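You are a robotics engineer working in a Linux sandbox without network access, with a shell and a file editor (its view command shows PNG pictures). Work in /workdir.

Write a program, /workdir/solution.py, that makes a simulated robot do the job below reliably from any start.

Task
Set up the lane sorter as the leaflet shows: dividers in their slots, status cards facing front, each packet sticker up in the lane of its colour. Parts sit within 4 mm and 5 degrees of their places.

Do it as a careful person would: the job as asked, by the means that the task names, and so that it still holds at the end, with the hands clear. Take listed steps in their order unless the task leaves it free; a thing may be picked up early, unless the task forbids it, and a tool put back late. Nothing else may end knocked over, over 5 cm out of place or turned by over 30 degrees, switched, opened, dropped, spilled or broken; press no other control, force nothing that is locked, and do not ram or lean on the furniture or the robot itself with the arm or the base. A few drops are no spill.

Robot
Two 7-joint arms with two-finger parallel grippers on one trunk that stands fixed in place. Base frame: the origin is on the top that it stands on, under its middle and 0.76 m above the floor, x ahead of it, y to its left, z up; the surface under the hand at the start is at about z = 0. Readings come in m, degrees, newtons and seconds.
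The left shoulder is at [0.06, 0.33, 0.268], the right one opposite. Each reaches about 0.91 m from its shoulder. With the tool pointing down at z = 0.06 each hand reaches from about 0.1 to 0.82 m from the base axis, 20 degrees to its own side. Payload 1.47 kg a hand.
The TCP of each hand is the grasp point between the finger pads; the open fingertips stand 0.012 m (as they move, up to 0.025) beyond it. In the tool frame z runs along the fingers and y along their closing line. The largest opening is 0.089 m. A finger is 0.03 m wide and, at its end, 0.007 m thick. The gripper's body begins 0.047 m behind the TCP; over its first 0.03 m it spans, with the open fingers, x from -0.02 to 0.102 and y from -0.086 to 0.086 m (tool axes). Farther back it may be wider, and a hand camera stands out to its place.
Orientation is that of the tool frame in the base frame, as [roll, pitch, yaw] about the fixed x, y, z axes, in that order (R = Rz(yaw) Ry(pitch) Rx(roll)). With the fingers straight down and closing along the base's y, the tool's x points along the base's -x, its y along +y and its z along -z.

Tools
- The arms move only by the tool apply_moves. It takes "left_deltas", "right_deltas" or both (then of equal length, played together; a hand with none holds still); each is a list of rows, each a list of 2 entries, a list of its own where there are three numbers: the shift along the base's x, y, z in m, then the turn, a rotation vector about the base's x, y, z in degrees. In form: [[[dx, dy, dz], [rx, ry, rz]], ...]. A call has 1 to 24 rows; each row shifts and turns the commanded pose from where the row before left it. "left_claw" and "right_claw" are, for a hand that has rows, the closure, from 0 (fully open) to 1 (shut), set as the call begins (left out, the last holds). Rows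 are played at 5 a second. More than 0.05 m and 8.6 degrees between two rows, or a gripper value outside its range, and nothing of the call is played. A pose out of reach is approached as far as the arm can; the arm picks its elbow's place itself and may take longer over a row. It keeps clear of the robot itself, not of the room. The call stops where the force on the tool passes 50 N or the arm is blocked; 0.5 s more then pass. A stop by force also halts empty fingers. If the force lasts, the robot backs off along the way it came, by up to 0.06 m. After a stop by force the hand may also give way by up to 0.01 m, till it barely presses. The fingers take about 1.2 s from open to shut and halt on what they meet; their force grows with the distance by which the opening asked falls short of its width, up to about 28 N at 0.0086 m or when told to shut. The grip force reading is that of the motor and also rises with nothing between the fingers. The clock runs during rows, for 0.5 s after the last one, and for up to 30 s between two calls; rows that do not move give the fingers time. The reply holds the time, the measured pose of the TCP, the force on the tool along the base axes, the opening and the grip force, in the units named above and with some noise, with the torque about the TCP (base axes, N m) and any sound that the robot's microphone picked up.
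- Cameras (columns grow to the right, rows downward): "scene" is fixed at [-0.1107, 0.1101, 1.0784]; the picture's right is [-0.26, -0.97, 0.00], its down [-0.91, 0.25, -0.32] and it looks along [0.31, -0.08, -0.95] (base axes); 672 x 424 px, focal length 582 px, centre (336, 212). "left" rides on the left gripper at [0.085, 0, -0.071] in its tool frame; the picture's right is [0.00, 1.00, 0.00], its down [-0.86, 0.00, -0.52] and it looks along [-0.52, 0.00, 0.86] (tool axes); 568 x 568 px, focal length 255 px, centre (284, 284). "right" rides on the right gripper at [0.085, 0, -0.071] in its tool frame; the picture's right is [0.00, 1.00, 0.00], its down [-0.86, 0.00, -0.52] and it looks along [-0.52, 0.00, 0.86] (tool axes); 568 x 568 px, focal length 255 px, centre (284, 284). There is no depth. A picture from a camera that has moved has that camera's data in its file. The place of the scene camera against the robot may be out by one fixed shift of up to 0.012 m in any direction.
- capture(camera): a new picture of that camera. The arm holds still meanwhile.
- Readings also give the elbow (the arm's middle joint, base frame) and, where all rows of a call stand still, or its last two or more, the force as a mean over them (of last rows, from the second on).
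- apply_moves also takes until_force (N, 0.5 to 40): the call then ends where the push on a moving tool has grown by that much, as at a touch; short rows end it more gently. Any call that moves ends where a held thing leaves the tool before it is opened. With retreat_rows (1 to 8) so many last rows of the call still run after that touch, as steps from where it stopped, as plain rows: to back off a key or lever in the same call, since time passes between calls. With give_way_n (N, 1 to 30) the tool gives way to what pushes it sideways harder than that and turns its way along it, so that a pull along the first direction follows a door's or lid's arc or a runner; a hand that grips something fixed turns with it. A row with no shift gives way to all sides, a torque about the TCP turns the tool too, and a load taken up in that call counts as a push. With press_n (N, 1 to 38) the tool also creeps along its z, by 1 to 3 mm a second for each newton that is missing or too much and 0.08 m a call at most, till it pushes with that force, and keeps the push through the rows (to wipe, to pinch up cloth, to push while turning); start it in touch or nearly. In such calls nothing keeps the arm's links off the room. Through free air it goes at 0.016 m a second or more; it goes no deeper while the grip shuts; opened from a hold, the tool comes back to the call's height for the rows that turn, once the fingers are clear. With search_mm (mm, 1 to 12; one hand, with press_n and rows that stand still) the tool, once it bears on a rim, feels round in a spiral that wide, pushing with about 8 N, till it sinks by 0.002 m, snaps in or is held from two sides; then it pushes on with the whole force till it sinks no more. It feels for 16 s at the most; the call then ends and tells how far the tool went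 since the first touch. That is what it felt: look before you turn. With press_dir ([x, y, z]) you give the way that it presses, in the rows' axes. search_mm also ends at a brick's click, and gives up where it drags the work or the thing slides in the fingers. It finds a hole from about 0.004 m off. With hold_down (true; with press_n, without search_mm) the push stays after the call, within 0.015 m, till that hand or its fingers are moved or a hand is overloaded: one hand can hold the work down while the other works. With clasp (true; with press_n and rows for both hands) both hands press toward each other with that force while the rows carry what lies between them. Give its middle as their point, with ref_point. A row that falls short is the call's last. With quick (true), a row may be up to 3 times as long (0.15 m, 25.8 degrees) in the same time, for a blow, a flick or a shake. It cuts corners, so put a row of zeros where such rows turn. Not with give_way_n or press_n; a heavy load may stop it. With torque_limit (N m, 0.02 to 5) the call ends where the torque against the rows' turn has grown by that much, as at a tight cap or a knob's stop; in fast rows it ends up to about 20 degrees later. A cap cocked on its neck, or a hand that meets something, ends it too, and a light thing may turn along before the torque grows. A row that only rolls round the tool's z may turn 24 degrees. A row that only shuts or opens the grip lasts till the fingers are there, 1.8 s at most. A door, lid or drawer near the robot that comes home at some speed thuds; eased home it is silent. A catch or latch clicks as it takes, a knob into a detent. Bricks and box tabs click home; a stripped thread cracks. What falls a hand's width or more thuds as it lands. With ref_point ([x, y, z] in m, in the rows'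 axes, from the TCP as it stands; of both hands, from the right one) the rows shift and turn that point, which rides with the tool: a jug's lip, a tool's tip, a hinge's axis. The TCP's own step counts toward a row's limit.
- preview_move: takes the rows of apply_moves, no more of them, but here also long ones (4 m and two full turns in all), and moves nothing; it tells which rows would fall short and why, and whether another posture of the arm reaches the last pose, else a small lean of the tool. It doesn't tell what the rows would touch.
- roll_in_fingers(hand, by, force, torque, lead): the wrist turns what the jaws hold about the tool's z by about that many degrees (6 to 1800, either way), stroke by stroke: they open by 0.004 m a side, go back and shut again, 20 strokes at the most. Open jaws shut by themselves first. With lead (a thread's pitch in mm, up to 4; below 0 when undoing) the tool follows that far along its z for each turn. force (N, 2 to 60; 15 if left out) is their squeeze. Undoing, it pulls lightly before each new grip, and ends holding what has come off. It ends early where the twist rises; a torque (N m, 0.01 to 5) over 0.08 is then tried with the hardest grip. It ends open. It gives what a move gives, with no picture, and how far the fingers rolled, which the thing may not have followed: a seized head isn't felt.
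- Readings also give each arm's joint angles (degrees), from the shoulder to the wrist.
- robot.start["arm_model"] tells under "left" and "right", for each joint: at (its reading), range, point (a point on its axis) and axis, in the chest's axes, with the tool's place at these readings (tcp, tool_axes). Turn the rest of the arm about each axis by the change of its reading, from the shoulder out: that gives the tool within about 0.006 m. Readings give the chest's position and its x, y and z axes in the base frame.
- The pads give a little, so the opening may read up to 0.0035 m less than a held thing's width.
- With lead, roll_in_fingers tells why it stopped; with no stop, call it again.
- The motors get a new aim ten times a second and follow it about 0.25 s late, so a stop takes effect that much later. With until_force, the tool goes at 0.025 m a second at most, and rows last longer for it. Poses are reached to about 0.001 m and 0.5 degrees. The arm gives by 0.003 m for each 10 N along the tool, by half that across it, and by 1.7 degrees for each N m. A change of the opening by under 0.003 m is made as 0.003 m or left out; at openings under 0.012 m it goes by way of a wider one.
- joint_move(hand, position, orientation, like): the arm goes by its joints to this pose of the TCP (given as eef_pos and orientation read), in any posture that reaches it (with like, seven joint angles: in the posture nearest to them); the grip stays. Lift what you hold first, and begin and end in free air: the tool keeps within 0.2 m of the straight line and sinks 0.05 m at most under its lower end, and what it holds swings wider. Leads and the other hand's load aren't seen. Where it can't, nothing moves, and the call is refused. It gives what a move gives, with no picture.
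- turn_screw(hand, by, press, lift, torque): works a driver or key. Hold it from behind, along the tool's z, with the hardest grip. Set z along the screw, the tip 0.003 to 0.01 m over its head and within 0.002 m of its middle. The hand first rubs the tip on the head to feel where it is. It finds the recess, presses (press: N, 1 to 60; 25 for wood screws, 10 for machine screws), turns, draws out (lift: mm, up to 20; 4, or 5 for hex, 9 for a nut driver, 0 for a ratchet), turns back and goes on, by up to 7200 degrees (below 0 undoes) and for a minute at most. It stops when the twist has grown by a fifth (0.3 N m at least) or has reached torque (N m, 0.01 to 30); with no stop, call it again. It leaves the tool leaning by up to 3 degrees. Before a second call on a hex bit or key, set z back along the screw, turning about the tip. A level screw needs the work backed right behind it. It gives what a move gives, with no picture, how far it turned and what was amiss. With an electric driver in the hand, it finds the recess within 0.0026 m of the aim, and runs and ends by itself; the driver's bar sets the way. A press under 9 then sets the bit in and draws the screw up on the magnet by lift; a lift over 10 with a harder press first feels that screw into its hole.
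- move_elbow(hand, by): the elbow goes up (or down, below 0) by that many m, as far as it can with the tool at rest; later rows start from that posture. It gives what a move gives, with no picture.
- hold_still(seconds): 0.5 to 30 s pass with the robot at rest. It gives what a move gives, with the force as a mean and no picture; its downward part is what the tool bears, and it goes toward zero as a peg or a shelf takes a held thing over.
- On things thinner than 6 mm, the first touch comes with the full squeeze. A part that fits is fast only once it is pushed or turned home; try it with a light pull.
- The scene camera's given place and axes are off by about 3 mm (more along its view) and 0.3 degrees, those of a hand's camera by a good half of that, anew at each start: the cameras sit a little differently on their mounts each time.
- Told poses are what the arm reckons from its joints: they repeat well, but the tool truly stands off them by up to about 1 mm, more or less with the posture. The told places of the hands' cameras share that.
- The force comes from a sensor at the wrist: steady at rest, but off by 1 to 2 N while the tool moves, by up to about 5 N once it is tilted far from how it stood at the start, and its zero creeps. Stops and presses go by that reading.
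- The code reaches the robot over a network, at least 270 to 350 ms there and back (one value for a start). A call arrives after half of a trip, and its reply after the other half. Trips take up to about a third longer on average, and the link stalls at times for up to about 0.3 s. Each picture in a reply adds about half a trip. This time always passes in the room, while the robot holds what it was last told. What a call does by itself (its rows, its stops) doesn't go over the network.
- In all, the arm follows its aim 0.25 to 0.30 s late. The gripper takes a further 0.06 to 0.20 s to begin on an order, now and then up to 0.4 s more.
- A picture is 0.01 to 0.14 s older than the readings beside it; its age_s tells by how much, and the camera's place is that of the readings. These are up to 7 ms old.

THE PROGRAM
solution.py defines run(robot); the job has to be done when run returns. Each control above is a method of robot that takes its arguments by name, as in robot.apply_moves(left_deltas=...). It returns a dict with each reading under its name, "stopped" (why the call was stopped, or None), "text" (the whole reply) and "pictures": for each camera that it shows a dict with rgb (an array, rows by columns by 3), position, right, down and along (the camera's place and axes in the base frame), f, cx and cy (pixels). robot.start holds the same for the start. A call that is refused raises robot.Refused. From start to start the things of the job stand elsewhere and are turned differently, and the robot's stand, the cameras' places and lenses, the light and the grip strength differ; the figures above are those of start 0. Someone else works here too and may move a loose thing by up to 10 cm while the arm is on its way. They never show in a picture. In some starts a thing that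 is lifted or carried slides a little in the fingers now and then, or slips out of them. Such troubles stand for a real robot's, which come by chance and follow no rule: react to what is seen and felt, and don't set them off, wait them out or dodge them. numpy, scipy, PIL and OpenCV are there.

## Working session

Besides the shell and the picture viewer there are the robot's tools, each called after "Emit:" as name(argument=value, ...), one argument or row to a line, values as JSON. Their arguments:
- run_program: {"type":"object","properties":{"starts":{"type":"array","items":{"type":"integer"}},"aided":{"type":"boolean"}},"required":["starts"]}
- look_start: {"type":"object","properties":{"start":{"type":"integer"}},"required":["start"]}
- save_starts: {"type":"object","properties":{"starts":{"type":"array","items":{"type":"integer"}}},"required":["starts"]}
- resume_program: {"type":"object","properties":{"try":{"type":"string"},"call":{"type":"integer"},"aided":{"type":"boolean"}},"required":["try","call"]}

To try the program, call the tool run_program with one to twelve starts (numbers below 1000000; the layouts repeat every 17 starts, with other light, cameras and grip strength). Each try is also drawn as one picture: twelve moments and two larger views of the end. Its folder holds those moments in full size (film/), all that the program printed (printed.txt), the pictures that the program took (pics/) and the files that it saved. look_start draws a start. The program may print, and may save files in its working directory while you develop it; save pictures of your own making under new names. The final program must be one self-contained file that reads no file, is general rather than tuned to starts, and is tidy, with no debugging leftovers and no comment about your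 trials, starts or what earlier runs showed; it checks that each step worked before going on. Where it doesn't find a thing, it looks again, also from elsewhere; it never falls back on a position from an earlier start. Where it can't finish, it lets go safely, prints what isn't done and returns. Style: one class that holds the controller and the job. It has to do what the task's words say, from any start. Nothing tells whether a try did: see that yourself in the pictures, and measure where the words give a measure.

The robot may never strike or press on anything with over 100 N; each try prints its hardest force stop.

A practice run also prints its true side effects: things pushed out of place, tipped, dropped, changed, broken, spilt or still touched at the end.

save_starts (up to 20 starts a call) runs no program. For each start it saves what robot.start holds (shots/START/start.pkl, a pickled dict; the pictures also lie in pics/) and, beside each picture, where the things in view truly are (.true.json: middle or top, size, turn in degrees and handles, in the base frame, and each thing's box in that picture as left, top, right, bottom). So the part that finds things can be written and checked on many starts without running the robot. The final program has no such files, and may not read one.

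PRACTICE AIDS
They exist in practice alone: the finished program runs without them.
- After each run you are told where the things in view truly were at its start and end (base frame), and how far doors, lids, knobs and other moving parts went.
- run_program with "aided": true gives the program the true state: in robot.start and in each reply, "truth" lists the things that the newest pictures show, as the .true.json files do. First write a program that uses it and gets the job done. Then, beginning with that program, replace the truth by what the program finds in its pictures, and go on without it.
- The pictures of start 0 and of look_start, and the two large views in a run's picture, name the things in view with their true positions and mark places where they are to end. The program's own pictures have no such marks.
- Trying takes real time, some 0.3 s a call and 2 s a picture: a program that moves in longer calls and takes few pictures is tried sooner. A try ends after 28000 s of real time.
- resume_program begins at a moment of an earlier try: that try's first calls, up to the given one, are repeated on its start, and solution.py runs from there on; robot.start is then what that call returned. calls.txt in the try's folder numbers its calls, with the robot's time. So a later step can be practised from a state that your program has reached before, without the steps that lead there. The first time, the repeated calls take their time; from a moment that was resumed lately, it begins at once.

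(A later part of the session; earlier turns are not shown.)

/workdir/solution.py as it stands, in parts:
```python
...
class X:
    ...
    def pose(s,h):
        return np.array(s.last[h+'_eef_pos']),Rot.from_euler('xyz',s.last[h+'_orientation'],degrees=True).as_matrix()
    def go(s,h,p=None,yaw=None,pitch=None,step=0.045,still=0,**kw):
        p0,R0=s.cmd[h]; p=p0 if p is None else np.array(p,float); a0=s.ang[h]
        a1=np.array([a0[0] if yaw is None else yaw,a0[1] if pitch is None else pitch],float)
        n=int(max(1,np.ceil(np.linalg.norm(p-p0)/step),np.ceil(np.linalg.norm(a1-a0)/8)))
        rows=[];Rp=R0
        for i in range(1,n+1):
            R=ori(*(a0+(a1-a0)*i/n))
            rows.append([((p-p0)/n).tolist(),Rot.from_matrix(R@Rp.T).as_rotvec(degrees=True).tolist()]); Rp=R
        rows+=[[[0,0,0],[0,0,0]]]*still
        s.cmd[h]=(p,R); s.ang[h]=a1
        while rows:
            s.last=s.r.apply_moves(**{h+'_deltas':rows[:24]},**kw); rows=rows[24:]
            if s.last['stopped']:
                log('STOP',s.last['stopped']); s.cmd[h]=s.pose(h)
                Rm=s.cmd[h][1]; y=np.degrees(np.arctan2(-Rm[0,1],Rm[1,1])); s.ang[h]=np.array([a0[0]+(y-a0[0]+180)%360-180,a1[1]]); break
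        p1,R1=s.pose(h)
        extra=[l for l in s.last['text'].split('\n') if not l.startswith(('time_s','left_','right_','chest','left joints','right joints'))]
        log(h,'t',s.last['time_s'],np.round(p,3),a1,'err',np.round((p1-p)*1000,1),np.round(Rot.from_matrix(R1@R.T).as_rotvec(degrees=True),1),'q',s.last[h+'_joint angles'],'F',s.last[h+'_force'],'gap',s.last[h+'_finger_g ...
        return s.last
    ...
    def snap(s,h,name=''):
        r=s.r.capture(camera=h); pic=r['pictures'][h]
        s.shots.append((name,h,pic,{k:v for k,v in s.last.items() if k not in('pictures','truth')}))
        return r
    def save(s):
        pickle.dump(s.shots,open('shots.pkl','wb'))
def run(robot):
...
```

View /workdir/view/a.png

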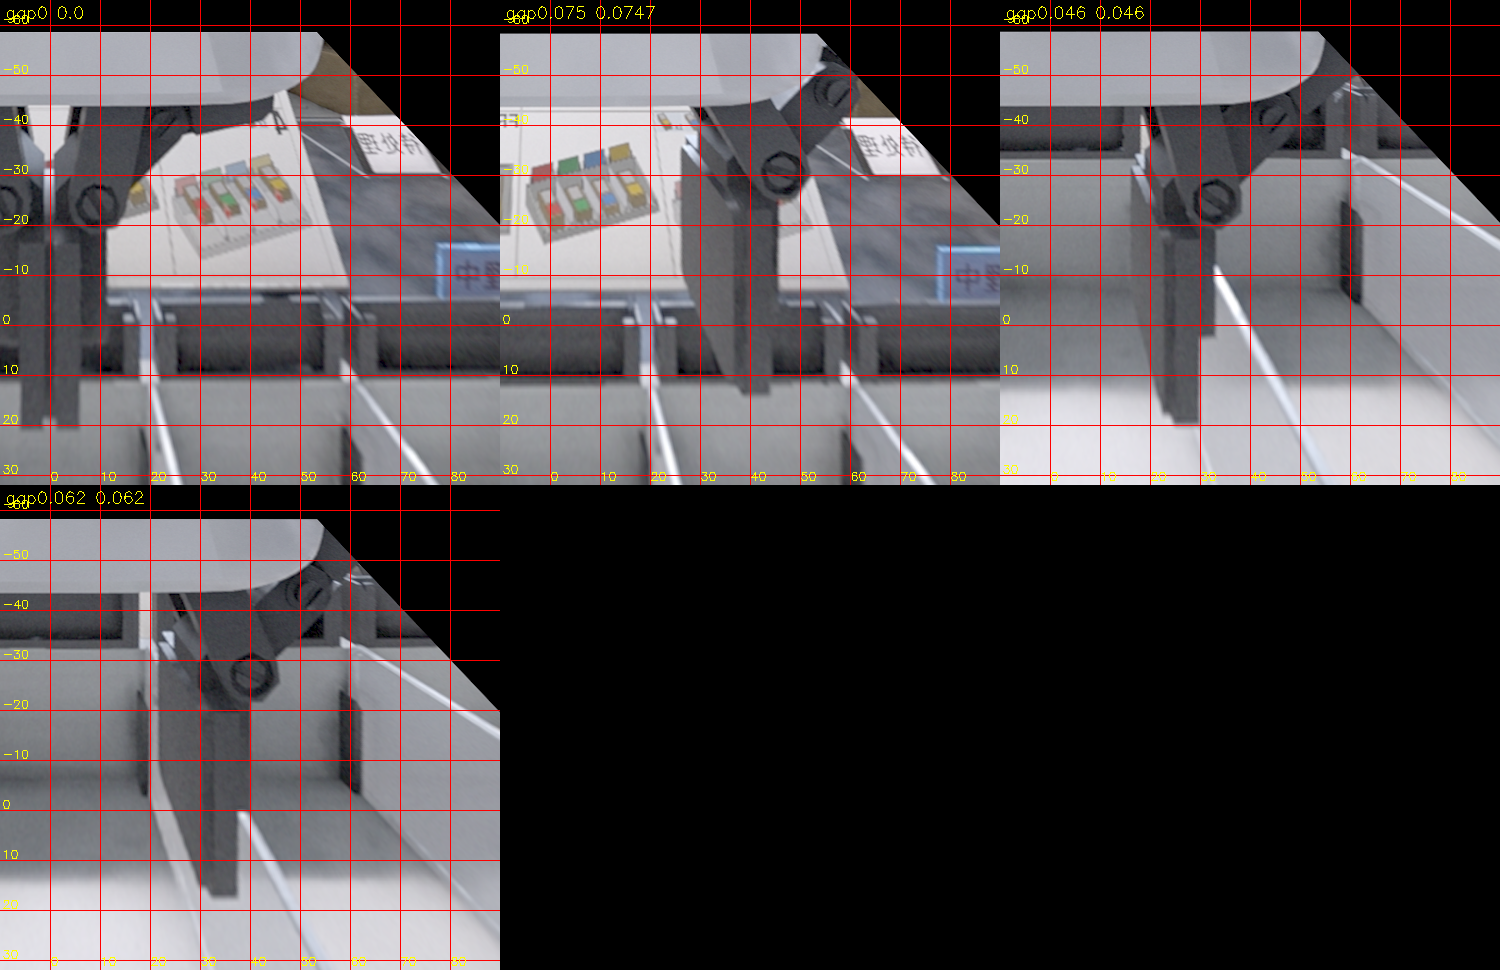

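```bash
cd /workdir; ls -l --time-style=full-iso runs/006_start0 | head -4; cat > dev/aided1.py <<'E'
import numpy as np, pickle
from scipy.spatial.transform import Rotation as Rot
CAM=np.array([0.085,0,-0.071])
def Rz(a): return Rot.from_euler('z',a,degrees=True).as_matrix()
DOWN=np.diag([-1.,1,-1])
def ori(a): return Rot.from_euler('ZYX',a,degrees=True).as_matrix()@DOWN
LOG=open('log.txt','w')
def log(*a): print(*a,file=LOG,flush=True)
def wrap(a): return (a+180)%360-180
def tip(g): return -0.0299+np.sqrt(0.055**2-(g/2-0.009)**2)
class X:
    def __init__(s,robot):
        s.r=robot; s.last=robot.start; s.shots=[]; s.yaw={'left':0,'right':0}; s.T=robot.start['truth']; s.prev={}; s.held=None
    def pose(s,h):
        R=Rot.from_euler('xyz',s.last[h+'_orientation'],degrees=True).as_matrix()
        a=Rot.from_matrix(R@DOWN).as_euler('ZYX',degrees=True); a[0]=s.yaw[h]+wrap(a[0]-s.yaw[h]); s.yaw[h]=a[0]
        return np.array(s.last[h+'_eef_pos']),a
    def unwrap(s,h,p,yaw,period=360):
        sg=1 if h=='left' else -1; az=np.degrees(np.arctan2(p[1]-sg*.33,p[0]-.06))
        c=yaw+period*np.arange(-5,6); q=np.abs(sg*(c-az)-180)
        return c[np.argmin(np.abs(c-s.yaw[h])+20*np.maximum(q-(190 if period==360 else 150),0))]
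    def go(s,h,p=None,yaw=None,pitch=0,step=0.04,gap=None,**kw):
        p0,a0=s.pose(h); p=p0 if p is None else np.array(p,float)
        a1=np.array([a0[0] if yaw is None else yaw,pitch,0],float)
        n=int(max(1,np.ceil(np.linalg.norm(p-p0)/step),np.ceil(np.linalg.norm(a1-a0)/8)))
        rows=[];Rp=ori(a0)
        for i in range(1,n+1):
            R=ori(a0+(a1-a0)*i/n)
            rows.append([((p-p0)/n).tolist(),Rot.from_matrix(R@Rp.T).as_rotvec(degrees=True).tolist()]); Rp=R
        if gap is not None: kw[h+'_claw']=float(np.clip(1-gap/0.089,0,1))
        k=0
        while rows:
            s.last=s.r.apply_moves(**{h+'_deltas':rows[:24]},**kw); k+=len(rows[:24]); rows=rows[24:]
            s.yaw[h]=a0[0]+(a1[0]-a0[0])*k/n
            if s.last['stopped']: break
        p1,a=s.pose(h)
        extra=[l for l in s.last['text'].split('\n') if not l.startswith(('time_s','left_','right_','chest','left joints','right joints'))]
        extra=[e for e in extra if 'as much as was asked' not in e]
        log(h[0],'t',s.last['time_s'],np.round(p,3),a1.round(),'err',np.round((p1-p)*1000,1),np.round(a-a1,1),'q',np.round(s.last[h+'_joint angles']).astype(int),'F',s.last[h+'_force'],'gap',s.last[h+'_finger_gap'],s.last[h+'_grasp_force'],('NOTE '+str(extra)) if extra else '')
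        if s.held and 'truth' in s.last:
            c=[t for t in s.last['truth'] if t['name']==s.held]
            if c:
                t=min(c,key=lambda t:np.linalg.norm(t['centre']-p1)); log('   HELD',s.held,((np.array(t['centre'])-p1)@Rz(a[0])*1000).round(0),round(wrap(t['yaw']+90-a[0])),t['tilt'],t['centre'])
        return s.last
    def snap(s,h,name=''):
        r=s.r.capture(camera=h); pic=r['pictures'][h]; s.T=r['truth']
        s.shots.append((name,h,pic,{k:v for k,v in s.last.items() if k not in('pictures','truth')},r['truth']))
        for t in s.T:
            if t['name'] in('short lane divider','status card'): continue
            o=s.prev.get(t['name'])
            if o and t['name']!=s.held and (np.linalg.norm(np.subtract(o['centre'],t['centre']))>0.003 or abs(wrap(o['yaw']-t['yaw']))>2): log('   MOVED',t['name'],o['centre'],o['yaw'],'->',t['centre'],t['yaw'],t['tilt'])
            s.prev[t['name']]=t
    def get(s,name,near=None):
        c=[t for t in s.T if t['name']==name]
        if not c: c=[s.prev[name]]
        t=c[0] if near is None else min(c,key=lambda t:np.linalg.norm(np.subtract(t['centre'],near)))
        return np.array(t['centre']),t['yaw']+90,t
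    def base(s):
        c,psi,_=s.get('lane sorter base'); return (lambda p: c*[1,1,0]+Rz(psi)@(np.array(p)-[0.001,0,0])),psi
def job(x):
    for t in x.T: x.prev[t['name']]=t
    x.go('left',[0.30,0.36,0.33],45)
    x.go('right',[0.29,-0.04,0.35],0); x.snap('right','survey')
    W,psi=x.base()
    lf,la,_=x.get('lane sorter leaflet')
    x.go('right',[lf[0]-0.10,lf[1]-0.05,0.30],0,-20); x.snap('right','leaflet')
    for y in(-30,-120,-210):
        x.go('right',W([0,0,0.22]),y); x.snap('right','cal')
    x.go('right',[0.33,W([0,0,0])[1]-0.38,0.25],-90); x.snap('right','tray')
    h='left'
    for y in(30,120,210):
        x.go(h,W([0,0,0.22]),y); x.snap(h,'cal')
    rk,ra,_=x.get('divider rack')
    def inspect(p):
        x.go('right',[p[0],min(p[1]-0.17,-0.17),0.28],x.unwrap('right',[p[0],p[1]-0.3],90),-45); x.snap('right','inspect')
    RP=[0.36,W([0,0,0])[1]-0.42,0.27]
    for k in range(3):
        p=rk+Rz(ra)@[0,0.005+0.045*k,0]
        x.go(h,[p[0],p[1],0.19],x.unwrap(h,p,ra,180),gap=0.024); x.snap(h,'rack')
        p,a,t=x.get('short lane divider',p); a=x.unwrap(h,p,a,180)
        x.go(h,[p[0],p[1],0.1],a); x.go(h,[p[0],p[1],0.075],a); x.go(h,gap=0); x.held='short lane divider'
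        x.go(h,[p[0],p[1],0.11],a,step=0.015); x.go(h,[p[0],p[1],0.2],a)
        W,psi=x.base(); ys=0.095*(k-1)*np.sign(np.cos(np.radians(psi))); p=W([0,ys,0.2]); a=x.unwrap(h,p,psi,180)
        x.go(h,p,a)
        if k==2: inspect(p); x.go('right',RP,None)
        x.go(h,W([0,ys,0.175]),a); x.snap(h,'hover')
        if x.last['left_finger_gap']<0.001: log('LOST'); x.snap('scene','lost'); return
        W,psi=x.base(); a=x.unwrap(h,p,psi,180)
        x.go(h,W([0,ys,0.15]),a); x.go(h,W([0,ys,0.072]),a,step=0.01,until_force=5); x.held=None
        x.go(h,gap=0.02); x.go(h,W([0,ys,0.19])); x.snap(h,'after')
    for k,col in enumerate(['yellow','blue','green','red']):
        n=col+' status card'; p,a,t=x.get(n); off=x.unwrap(h,p,a+90,180)-a
        x.go(h,[p[0],p[1],0.19],a+off); x.snap(h,'rack')
        p,a,t=x.get(n)
        x.go(h,[p[0],p[1],0.1],a+off); x.go(h,[p[0],p[1],0.072],a+off); x.go(h,gap=0); x.held=n
        x.go(h,[p[0],p[1],0.11],a+off,step=0.015); x.go(h,[p[0],p[1],0.22],a+off)
        W,psi=x.base(); ys=0.095*(1.5-k); p=W([0.085,ys,0.22]); a=x.unwrap(h,p,psi+off)
        x.go(h,p,a); x.go(h,W([0.085,ys,0.185]),a); x.snap(h,'hover')
        if x.last['left_finger_gap']<0.001: log('LOST'); x.snap('scene','lost'); return
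        W,psi=x.base(); a=x.unwrap(h,p,psi+off)
        x.go(h,W([0.085,ys,0.175]),a); x.go(h,W([0.085,ys,0.13]),a,step=0.01,until_force=5); x.held=None
        x.go(h,gap=0.02); x.go(h,W([0.085,ys,0.22])); x.snap(h,'after')
    x.go(h,[0.38,rk[1]+0.06,0.27],90)
    h='right'
    for k,col in enumerate(['yellow','blue','green','red']):
        n=col+'-stickered packet'; p,a,t=x.get(n); w,_,H=t['size']
        x.go(h,[p[0],p[1],0.2],x.unwrap(h,p,a),gap=w+0.022); x.snap(h,'pk')
        p,a,t=x.get(n); a=x.unwrap(h,p,a); zr=0.0145+H+tip(w)-max(0.012,H-0.022); z=p[2]-H/2+zr-0.0145
        x.go(h,[p[0],p[1],0.1],a); x.go(h,[p[0],p[1],z],a); x.go(h,gap=w-0.006); x.held=n
        x.go(h,[p[0],p[1],0.09],a,step=0.015); x.go(h,[p[0],p[1],0.21],a)
        W,psi=x.base(); ys=0.095*(1.5-k); p=W([0,ys,0.21]); a=x.unwrap(h,p,psi)
        x.go(h,p,a); x.go(h,W([0,ys,0.15]),a); x.snap(h,'hover')
        if x.last['right_finger_gap']<w-0.004: log('LOST'); x.snap('scene','lost'); return
        W,psi=x.base(); a=x.unwrap(h,p,psi)
        x.go(h,W([0,ys,0.08]),a); x.go(h,W([0,ys,zr-0.003]),a,step=0.005,until_force=3); x.held=None
        x.go(h,gap=w+0.005); x.go(h,W([0,ys,0.2])); x.snap(h,'after')
def run(robot):
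    x=X(robot)
    try: job(x)
    finally: pickle.dump(x.shots,open('shots.pkl','wb'))
E
cp dev/aided1.py solution.py
```

```text
total 16856
-rw-r--r-- 1 agent agent     1508 1970-01-01 00:00:00.000000000 +0000 calls.txt
drwxr-xr-x 2 agent agent     4096 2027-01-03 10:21:53.880710981 +0000 film
-rw-r--r-- 1 agent agent  1699261 1970-01-01 00:00:00.000000000 +0000 film.png
```

Emit:
run_program(
  starts=[2,3,7,8,9,13],
  aided=true,
)

```text
start 2: the program ran to its end; ended at 359 s after 194 calls; force stops 0; side effects: none; picture: runs/007_start2/film.png
truly, at the start (base frame, m): lane sorter base middle [0.278, -0.149, 0.053], turned -83.0 degrees; short lane divider middle [0.273, 0.308, 0.042], turned -91.0 degrees; short lane divider middle [0.273, 0.263, 0.042], turned -91.0 degrees; short lane divider middle [0.272, 0.218, 0.042], turned -91.0 degrees; yellow status card middle [0.246, 0.145, 0.039], turned -91.0 degrees; blue status card middle [0.346, 0.144, 0.039], turned -91.0 degrees; green status card middle [0.196, 0.146, 0.039], turned -91.0 degrees; red status card middle [0.296, 0.144, 0.039], turned -91.0 degrees; yellow-stickered packet middle [0.457, -0.522, 0.024], turned -87.0 degrees; blue-stickered packet middle [0.297, -0.444, 0.02], turned -87.0 degrees; green-stickered packet middle [0.301, -0.53, 0.022], turned -87.0 degrees; red-stickered packet middle [0.452, -0.436, 0.027], turned -87.0 degrees; lane sorter leaflet middle [0.526, -0.121, 0.133], turned -95.0 degrees; packet tray middle [0.377, -0.483, 0.007], turned -87.0 degrees; status card middle [0.602, 0.279, 0.033], turned -91.0 degrees; divider rack middle [0.272, 0.213, 0.014], turned -91.0 degrees
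truly, at the end (base frame, m): lane sorter base middle [0.278, -0.149, 0.053], turned -83.0 degrees; short lane divider middle [0.265, -0.055, 0.047], turned -83.0 degrees; short lane divider middle [0.278, -0.149, 0.047], turned -83.0 degrees; short lane divider middle [0.289, -0.243, 0.047], turned -83.0 degrees; yellow status card middle [0.344, 0.004, 0.105], turned -83.0 degrees; blue status card middle [0.356, -0.092, 0.105], turned -83.0 degrees; green status card middle [0.368, -0.186, 0.105], turned -83.0 degrees; red status card middle [0.38, -0.28, 0.105], turned -83.0 degrees; yellow-stickered packet middle [0.261, -0.008, 0.034], turned -83.0 degrees; blue-stickered packet middle [0.271, -0.102, 0.03], turned -83.0 degrees; green-stickered packet middle [0.283, -0.197, 0.032], turned -83.0 degrees; red-stickered packet middle [0.295, -0.291, 0.037], turned -83.0 degrees; left end divider middle [0.445, 0.394, 0.045], turned -91.0 degrees; packet tray middle [0.377, -0.483, 0.007], turned -87.0 degrees; divider rack middle [0.272, 0.213, 0.014], turned -91.0 degrees; lane sorter leaflet middle [0.526, -0.121, 0.133], turned -95.0 degrees

start 3: the program ran to its end; ended at 42 s after 30 calls; force stops 0; side effects: none; picture: runs/007_start3/film.png
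truly, at the start (base frame, m): lane sorter base middle [0.314, 0.071, 0.053], turned -85.0 degrees; short lane divider middle [0.34, 0.505, 0.042], turned -90.0 degrees; short lane divider middle [0.34, 0.46, 0.042], turned -90.0 degrees; short lane divider middle [0.34, 0.415, 0.042], turned -90.0 degrees; yellow status card middle [0.315, 0.342, 0.039], turned -90.0 degrees; blue status card middle [0.415, 0.342, 0.039], turned -90.0 degrees; green status card middle [0.265, 0.342, 0.039], turned -90.0 degrees; red status card middle [0.365, 0.342, 0.039], turned -90.0 degrees; yellow-stickered packet middle [0.462, -0.339, 0.024], turned -97.0 degrees; blue-stickered packet middle [0.318, -0.235, 0.02], turned -97.0 degrees; green-stickered packet middle [0.308, -0.321, 0.022], turned -97.0 degrees; red-stickered packet middle [0.473, -0.254, 0.027], turned -97.0 degrees; lane sorter leaflet middle [0.549, 0.065, 0.133], turned -88.0 degrees; divider rack middle [0.34, 0.41, 0.014], turned -90.0 degrees; left end divider middle [0.495, 0.594, 0.045], turned -91.0 degrees; status card middle [0.652, 0.479, 0.033], turned -91.0 degrees
truly, at the end (base frame, m): lane sorter base middle [0.314, 0.071, 0.053], turned -85.0 degrees; short lane divider middle [0.34, 0.505, 0.042], turned -90.0 degrees; short lane divider middle [0.34, 0.46, 0.042], turned -90.0 degrees; short lane divider middle [0.34, 0.415, 0.042], turned -90.0 degrees; yellow status card middle [0.315, 0.342, 0.039], turned -90.0 degrees; blue status card middle [0.415, 0.342, 0.039], turned -90.0 degrees; green status card middle [0.265, 0.342, 0.039], turned -90.0 degrees; red status card middle [0.365, 0.342, 0.039], turned -90.0 degrees; yellow-stickered packet middle [0.462, -0.339, 0.024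], turned -97.0 degrees; blue-stickered packet middle [0.318, -0.235, 0.02], turned -97.0 degrees; green-stickered packet middle [0.308, -0.321, 0.022], turned -97.0 degrees; red-stickered packet middle [0.473, -0.254, 0.027], turned -97.0 degrees; packet tray middle [0.39, -0.287, 0.007], turned -97.0 degrees; status card middle [0.238, -0.485, 0.033], turned -90.0 degrees; lane sorter leaflet middle [0.549, 0.065, 0.133], turned -88.0 degrees; status card middle [0.438, -0.485, 0.033], turned -90.0 degrees

start 7: the program ran to its end; ended at 153 s after 93 calls; force stops 0; side effects: none; picture: runs/007_start7/film.png
truly, at the start (base frame, m): lane sorter base middle [0.364, -0.039, 0.053], turned -95.0 degrees; short lane divider middle [0.34, 0.405, 0.042], turned -90.0 degrees; short lane divider middle [0.34, 0.36, 0.042], turned -90.0 degrees; short lane divider middle [0.34, 0.315, 0.042], turned -90.0 degrees; yellow status card middle [0.315, 0.242, 0.039], turned -90.0 degrees; blue status card middle [0.415, 0.242, 0.039], turned -90.0 degrees; green status card middle [0.265, 0.242, 0.039], turned -90.0 degrees; red status card middle [0.365, 0.242, 0.039], turned -90.0 degrees; yellow-stickered packet middle [0.428, -0.419, 0.024], turned -81.0 degrees; blue-stickered packet middle [0.261, -0.357, 0.02], turned -81.0 degrees; green-stickered packet middle [0.274, -0.442, 0.022], turned -81.0 degrees; red-stickered packet middle [0.415, -0.333, 0.027], turned -81.0 degrees; divider rack middle [0.34, 0.31, 0.014], turned -90.0 degrees; lane sorter leaflet middle [0.581, -0.03, 0.133], turned -90.0 degrees; status card middle [0.652, 0.378, 0.033], turned -91.0 degrees; left end divider middle [0.495, 0.494, 0.045], turned -91.0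 degrees
truly, at the end (base frame, m): lane sorter base middle [0.364, -0.039, 0.053], turned -95.0 degrees; short lane divider middle [0.371, 0.056, 0.047], turned -95.0 degrees; short lane divider middle [0.363, -0.039, 0.047], turned -95.0 degrees; short lane divider middle [0.355, -0.133, 0.047], turned -95.0 degrees; yellow status card middle [0.458, 0.097, 0.105], turned -95.0 degrees; blue status card middle [0.415, 0.242, 0.039], turned -90.0 degrees; green status card middle [0.265, 0.242, 0.039], turned -90.0 degrees; red status card middle [0.365, 0.242, 0.039], turned -90.0 degrees; yellow-stickered packet middle [0.428, -0.419, 0.024], turned -81.0 degrees; blue-stickered packet middle [0.261, -0.357, 0.02], turned -81.0 degrees; green-stickered packet middle [0.274, -0.442, 0.022], turned -81.0 degrees; red-stickered packet middle [0.415, -0.333, 0.027], turned -81.0 degrees; lane sorter leaflet middle [0.581, -0.03, 0.133], turned -90.0 degrees; packet tray middle [0.345, -0.388, 0.007], turned -81.0 degrees; status card middle [0.438, -0.585, 0.033], turned -90.0 degrees; status card middle [0.238, -0.585, 0.033], turned -90.0 degrees

start 8: the program ran to its end; ended at 336 s after 189 calls; force stops 0; side effects: none; picture: runs/007_start8/film.png
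truly, at the start (base frame, m): lane sorter base middle [0.265, 0.018, 0.053], turned -136.0 degrees; short lane divider middle [0.34, 0.463, 0.042], turned -90.0 degrees; short lane divider middle [0.34, 0.418, 0.042], turned -90.0 degrees; short lane divider middle [0.34, 0.373, 0.042], turned -90.0 degrees; yellow status card middle [0.316, 0.299, 0.039], turned -90.0 degrees; blue status card middle [0.416, 0.3, 0.039], turned -90.0 degrees; green status card middle [0.266, 0.299, 0.039], turned -90.0 degrees; red status card middle [0.366, 0.3, 0.039], turned -90.0 degrees; yellow-stickered packet middle [0.411, -0.383, 0.024], turned -89.0 degrees; blue-stickered packet middle [0.254, -0.299, 0.02], turned -89.0 degrees; green-stickered packet middle [0.255, -0.385, 0.022], turned -89.0 degrees; red-stickered packet middle [0.41, -0.297, 0.027], turned -89.0 degrees; lane sorter leaflet middle [0.593, 0.002, 0.133], turned -91.0 degrees; divider rack middle [0.34, 0.368, 0.014], turned -90.0 degrees; packet tray middle [0.332, -0.341, 0.007], turned -89.0 degrees
truly, at the end (base frame, m): lane sorter base middle [0.265, 0.018, 0.053], turned -136.0 degrees; short lane divider middle [0.332, 0.085, 0.047], turned -136.0 degrees; short lane divider middle [0.264, 0.019, 0.047], turned -136.0 degrees; short lane divider middle [0.196, -0.048, 0.047], turned -136.0 degrees; yellow status card middle [0.426, 0.057, 0.105], turned -136.0 degrees; blue status card middle [0.357, -0.01, 0.105], turned -136.0 degrees; green status card middle [0.289, -0.075, 0.105], turned -136.0 degrees; red status card middle [0.22, -0.141, 0.105], turned -136.0 degrees; yellow-stickered packet middle [0.367, 0.118, 0.034], turned -136.0 degrees; blue-stickered packet middle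 [0.299, 0.052, 0.03], turned -136.0 degrees; green-stickered packet middle [0.231, -0.014, 0.032], turned -136.0 degrees; red-stickered packet middle [0.162, -0.08, 0.037], turned -136.0 degrees; divider rack middle [0.34, 0.369, 0.014], turned -90.0 degrees; left end divider middle [0.495, 0.544, 0.045], turned -91.0 degrees; status card middle [0.652, 0.429, 0.033], turned -91.0 degrees; packet tray middle [0.332, -0.341, 0.007], turned -89.0 degrees

start 9: the program ran to its end; ended at 319 s after 189 calls; force stops 0; side effects: none; picture: runs/007_start9/film.png
truly, at the start (base frame, m): lane sorter base middle [0.271, 0.013, 0.053], turned 123.0 degrees; short lane divider middle [0.34, 0.455, 0.042], turned -90.0 degrees; short lane divider middle [0.34, 0.41, 0.042], turned -90.0 degrees; short lane divider middle [0.34, 0.365, 0.042], turned -90.0 degrees; yellow status card middle [0.315, 0.292, 0.039], turned -90.0 degrees; blue status card middle [0.415, 0.292, 0.039], turned -90.0 degrees; green status card middle [0.265, 0.292, 0.039], turned -90.0 degrees; red status card middle [0.365, 0.292, 0.039], turned -90.0 degrees; yellow-stickered packet middle [0.463, -0.357, 0.024], turned -90.0 degrees; blue-stickered packet middle [0.307, -0.271, 0.02], turned -90.0 degrees; green-stickered packet middle [0.307, -0.357, 0.022], turned -90.0 degrees; red-stickered packet middle [0.463, -0.271, 0.027], turned -90.0 degrees; divider rack middle [0.34, 0.36, 0.014], turned -90.0 degrees; status card middle [0.652, 0.428, 0.033], turned -91.0 degrees; left end divider middle [0.495, 0.544, 0.045], turned -91.0 degrees; lane sorter leaflet middle [0.581, 0.035, 0.133], turned -87.0 degrees
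truly, at the end (base frame, m): lane sorter base middle [0.271, 0.013, 0.053], turned 123.0 degrees; short lane divider middle [0.219, 0.093, 0.047], turned -57.0 degrees; short lane divider middle [0.271, 0.013, 0.047], turned -57.0 degrees; short lane divider middle [0.323, -0.066, 0.047], turned -57.0 degrees; yellow status card middle [0.28, -0.152, 0.105], turned 124.0 degrees; blue status card middle [0.227, -0.073, 0.105], turned 123.0 degrees; green status card middle [0.175, 0.007, 0.105], turned 123.0 degrees; red status card middle [0.123, 0.086, 0.105], turned 123.0 degrees; yellow-stickered packet middle [0.351, -0.105, 0.034], turned 123.0 degrees; blue-stickered packet middle [0.299, -0.027, 0.03], turned 123.0 degrees; green-stickered packet middle [0.247, 0.053, 0.032], turned 123.0 degrees; red-stickered packet middle [0.194, 0.134, 0.037], turned 123.0 degrees; divider rack middle [0.341, 0.36, 0.014], turned -90.0 degrees; left end divider middle [0.495, 0.544, 0.045], turned -91.0 degrees; status card middle [0.652, 0.428, 0.033], turned -91.0 degrees; tall carton middle [0.367, 0.795, 0.143], turned -97.0 degrees

start 13: the program ran to its end; ended at 332 s after 188 calls; force stops 2, the hardest at 96 N; side effects: none; picture: runs/007_start13/film.png
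truly, at the start (base frame, m): lane sorter base middle [0.199, 0.01, 0.053], turned 99.0 degrees; short lane divider middle [0.34, 0.455, 0.042], turned -90.0 degrees; short lane divider middle [0.34, 0.41, 0.042], turned -90.0 degrees; short lane divider middle [0.34, 0.365, 0.042], turned -90.0 degrees; yellow status card middle [0.315, 0.292, 0.039], turned -90.0 degrees; blue status card middle [0.415, 0.292, 0.039], turned -90.0 degrees; green status card middle [0.265, 0.292, 0.039], turned -90.0 degrees; red status card middle [0.365, 0.292, 0.039], turned -90.0 degrees; yellow-stickered packet middle [0.442, -0.385, 0.024], turned -91.0 degrees; blue-stickered packet middle [0.287, -0.298, 0.02], turned -91.0 degrees; green-stickered packet middle [0.286, -0.384, 0.022], turned -91.0 degrees; red-stickered packet middle [0.443, -0.299, 0.027], turned -91.0 degrees; lane sorter leaflet middle [0.513, 0.001, 0.133], turned -101.0 degrees; divider rack middle [0.34, 0.36, 0.014], turned -90.0 degrees; left end divider middle [0.495, 0.544, 0.045], turned -91.0 degrees; status card middle [0.652, 0.428, 0.033], turned -91.0 degrees
truly, at the end (base frame, m): lane sorter base middle [0.199, 0.01, 0.053], turned 99.0 degrees; short lane divider middle [0.185, 0.104, 0.047], turned -81.0 degrees; short lane divider middle [0.2, 0.011, 0.047], turned -81.0 degrees; short lane divider middle [0.214, -0.083, 0.047], turned -81.0 degrees; yellow status card middle [0.154, -0.154, 0.052], turned -171.0 degrees; blue status card middle [0.123, -0.05, 0.105], turned 99.0 degrees; green status card middle [0.108, 0.044, 0.105], turned 99.0 degrees; red status card middle [0.094, 0.138, 0.105], turned 99.0 degrees; yellow-stickered packet middle [0.224, -0.131, 0.034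], turned 99.0 degrees; blue-stickered packet middle [0.208, -0.036, 0.03], turned 99.0 degrees; green-stickered packet middle [0.193, 0.057, 0.032], turned 99.0 degrees; red-stickered packet middle [0.203, 0.141, 0.044], turned 96.0 degrees; divider rack middle [0.339, 0.36, 0.014], turned -90.0 degrees; lane sorter leaflet middle [0.513, 0.001, 0.133], turned -101.0 degrees
```

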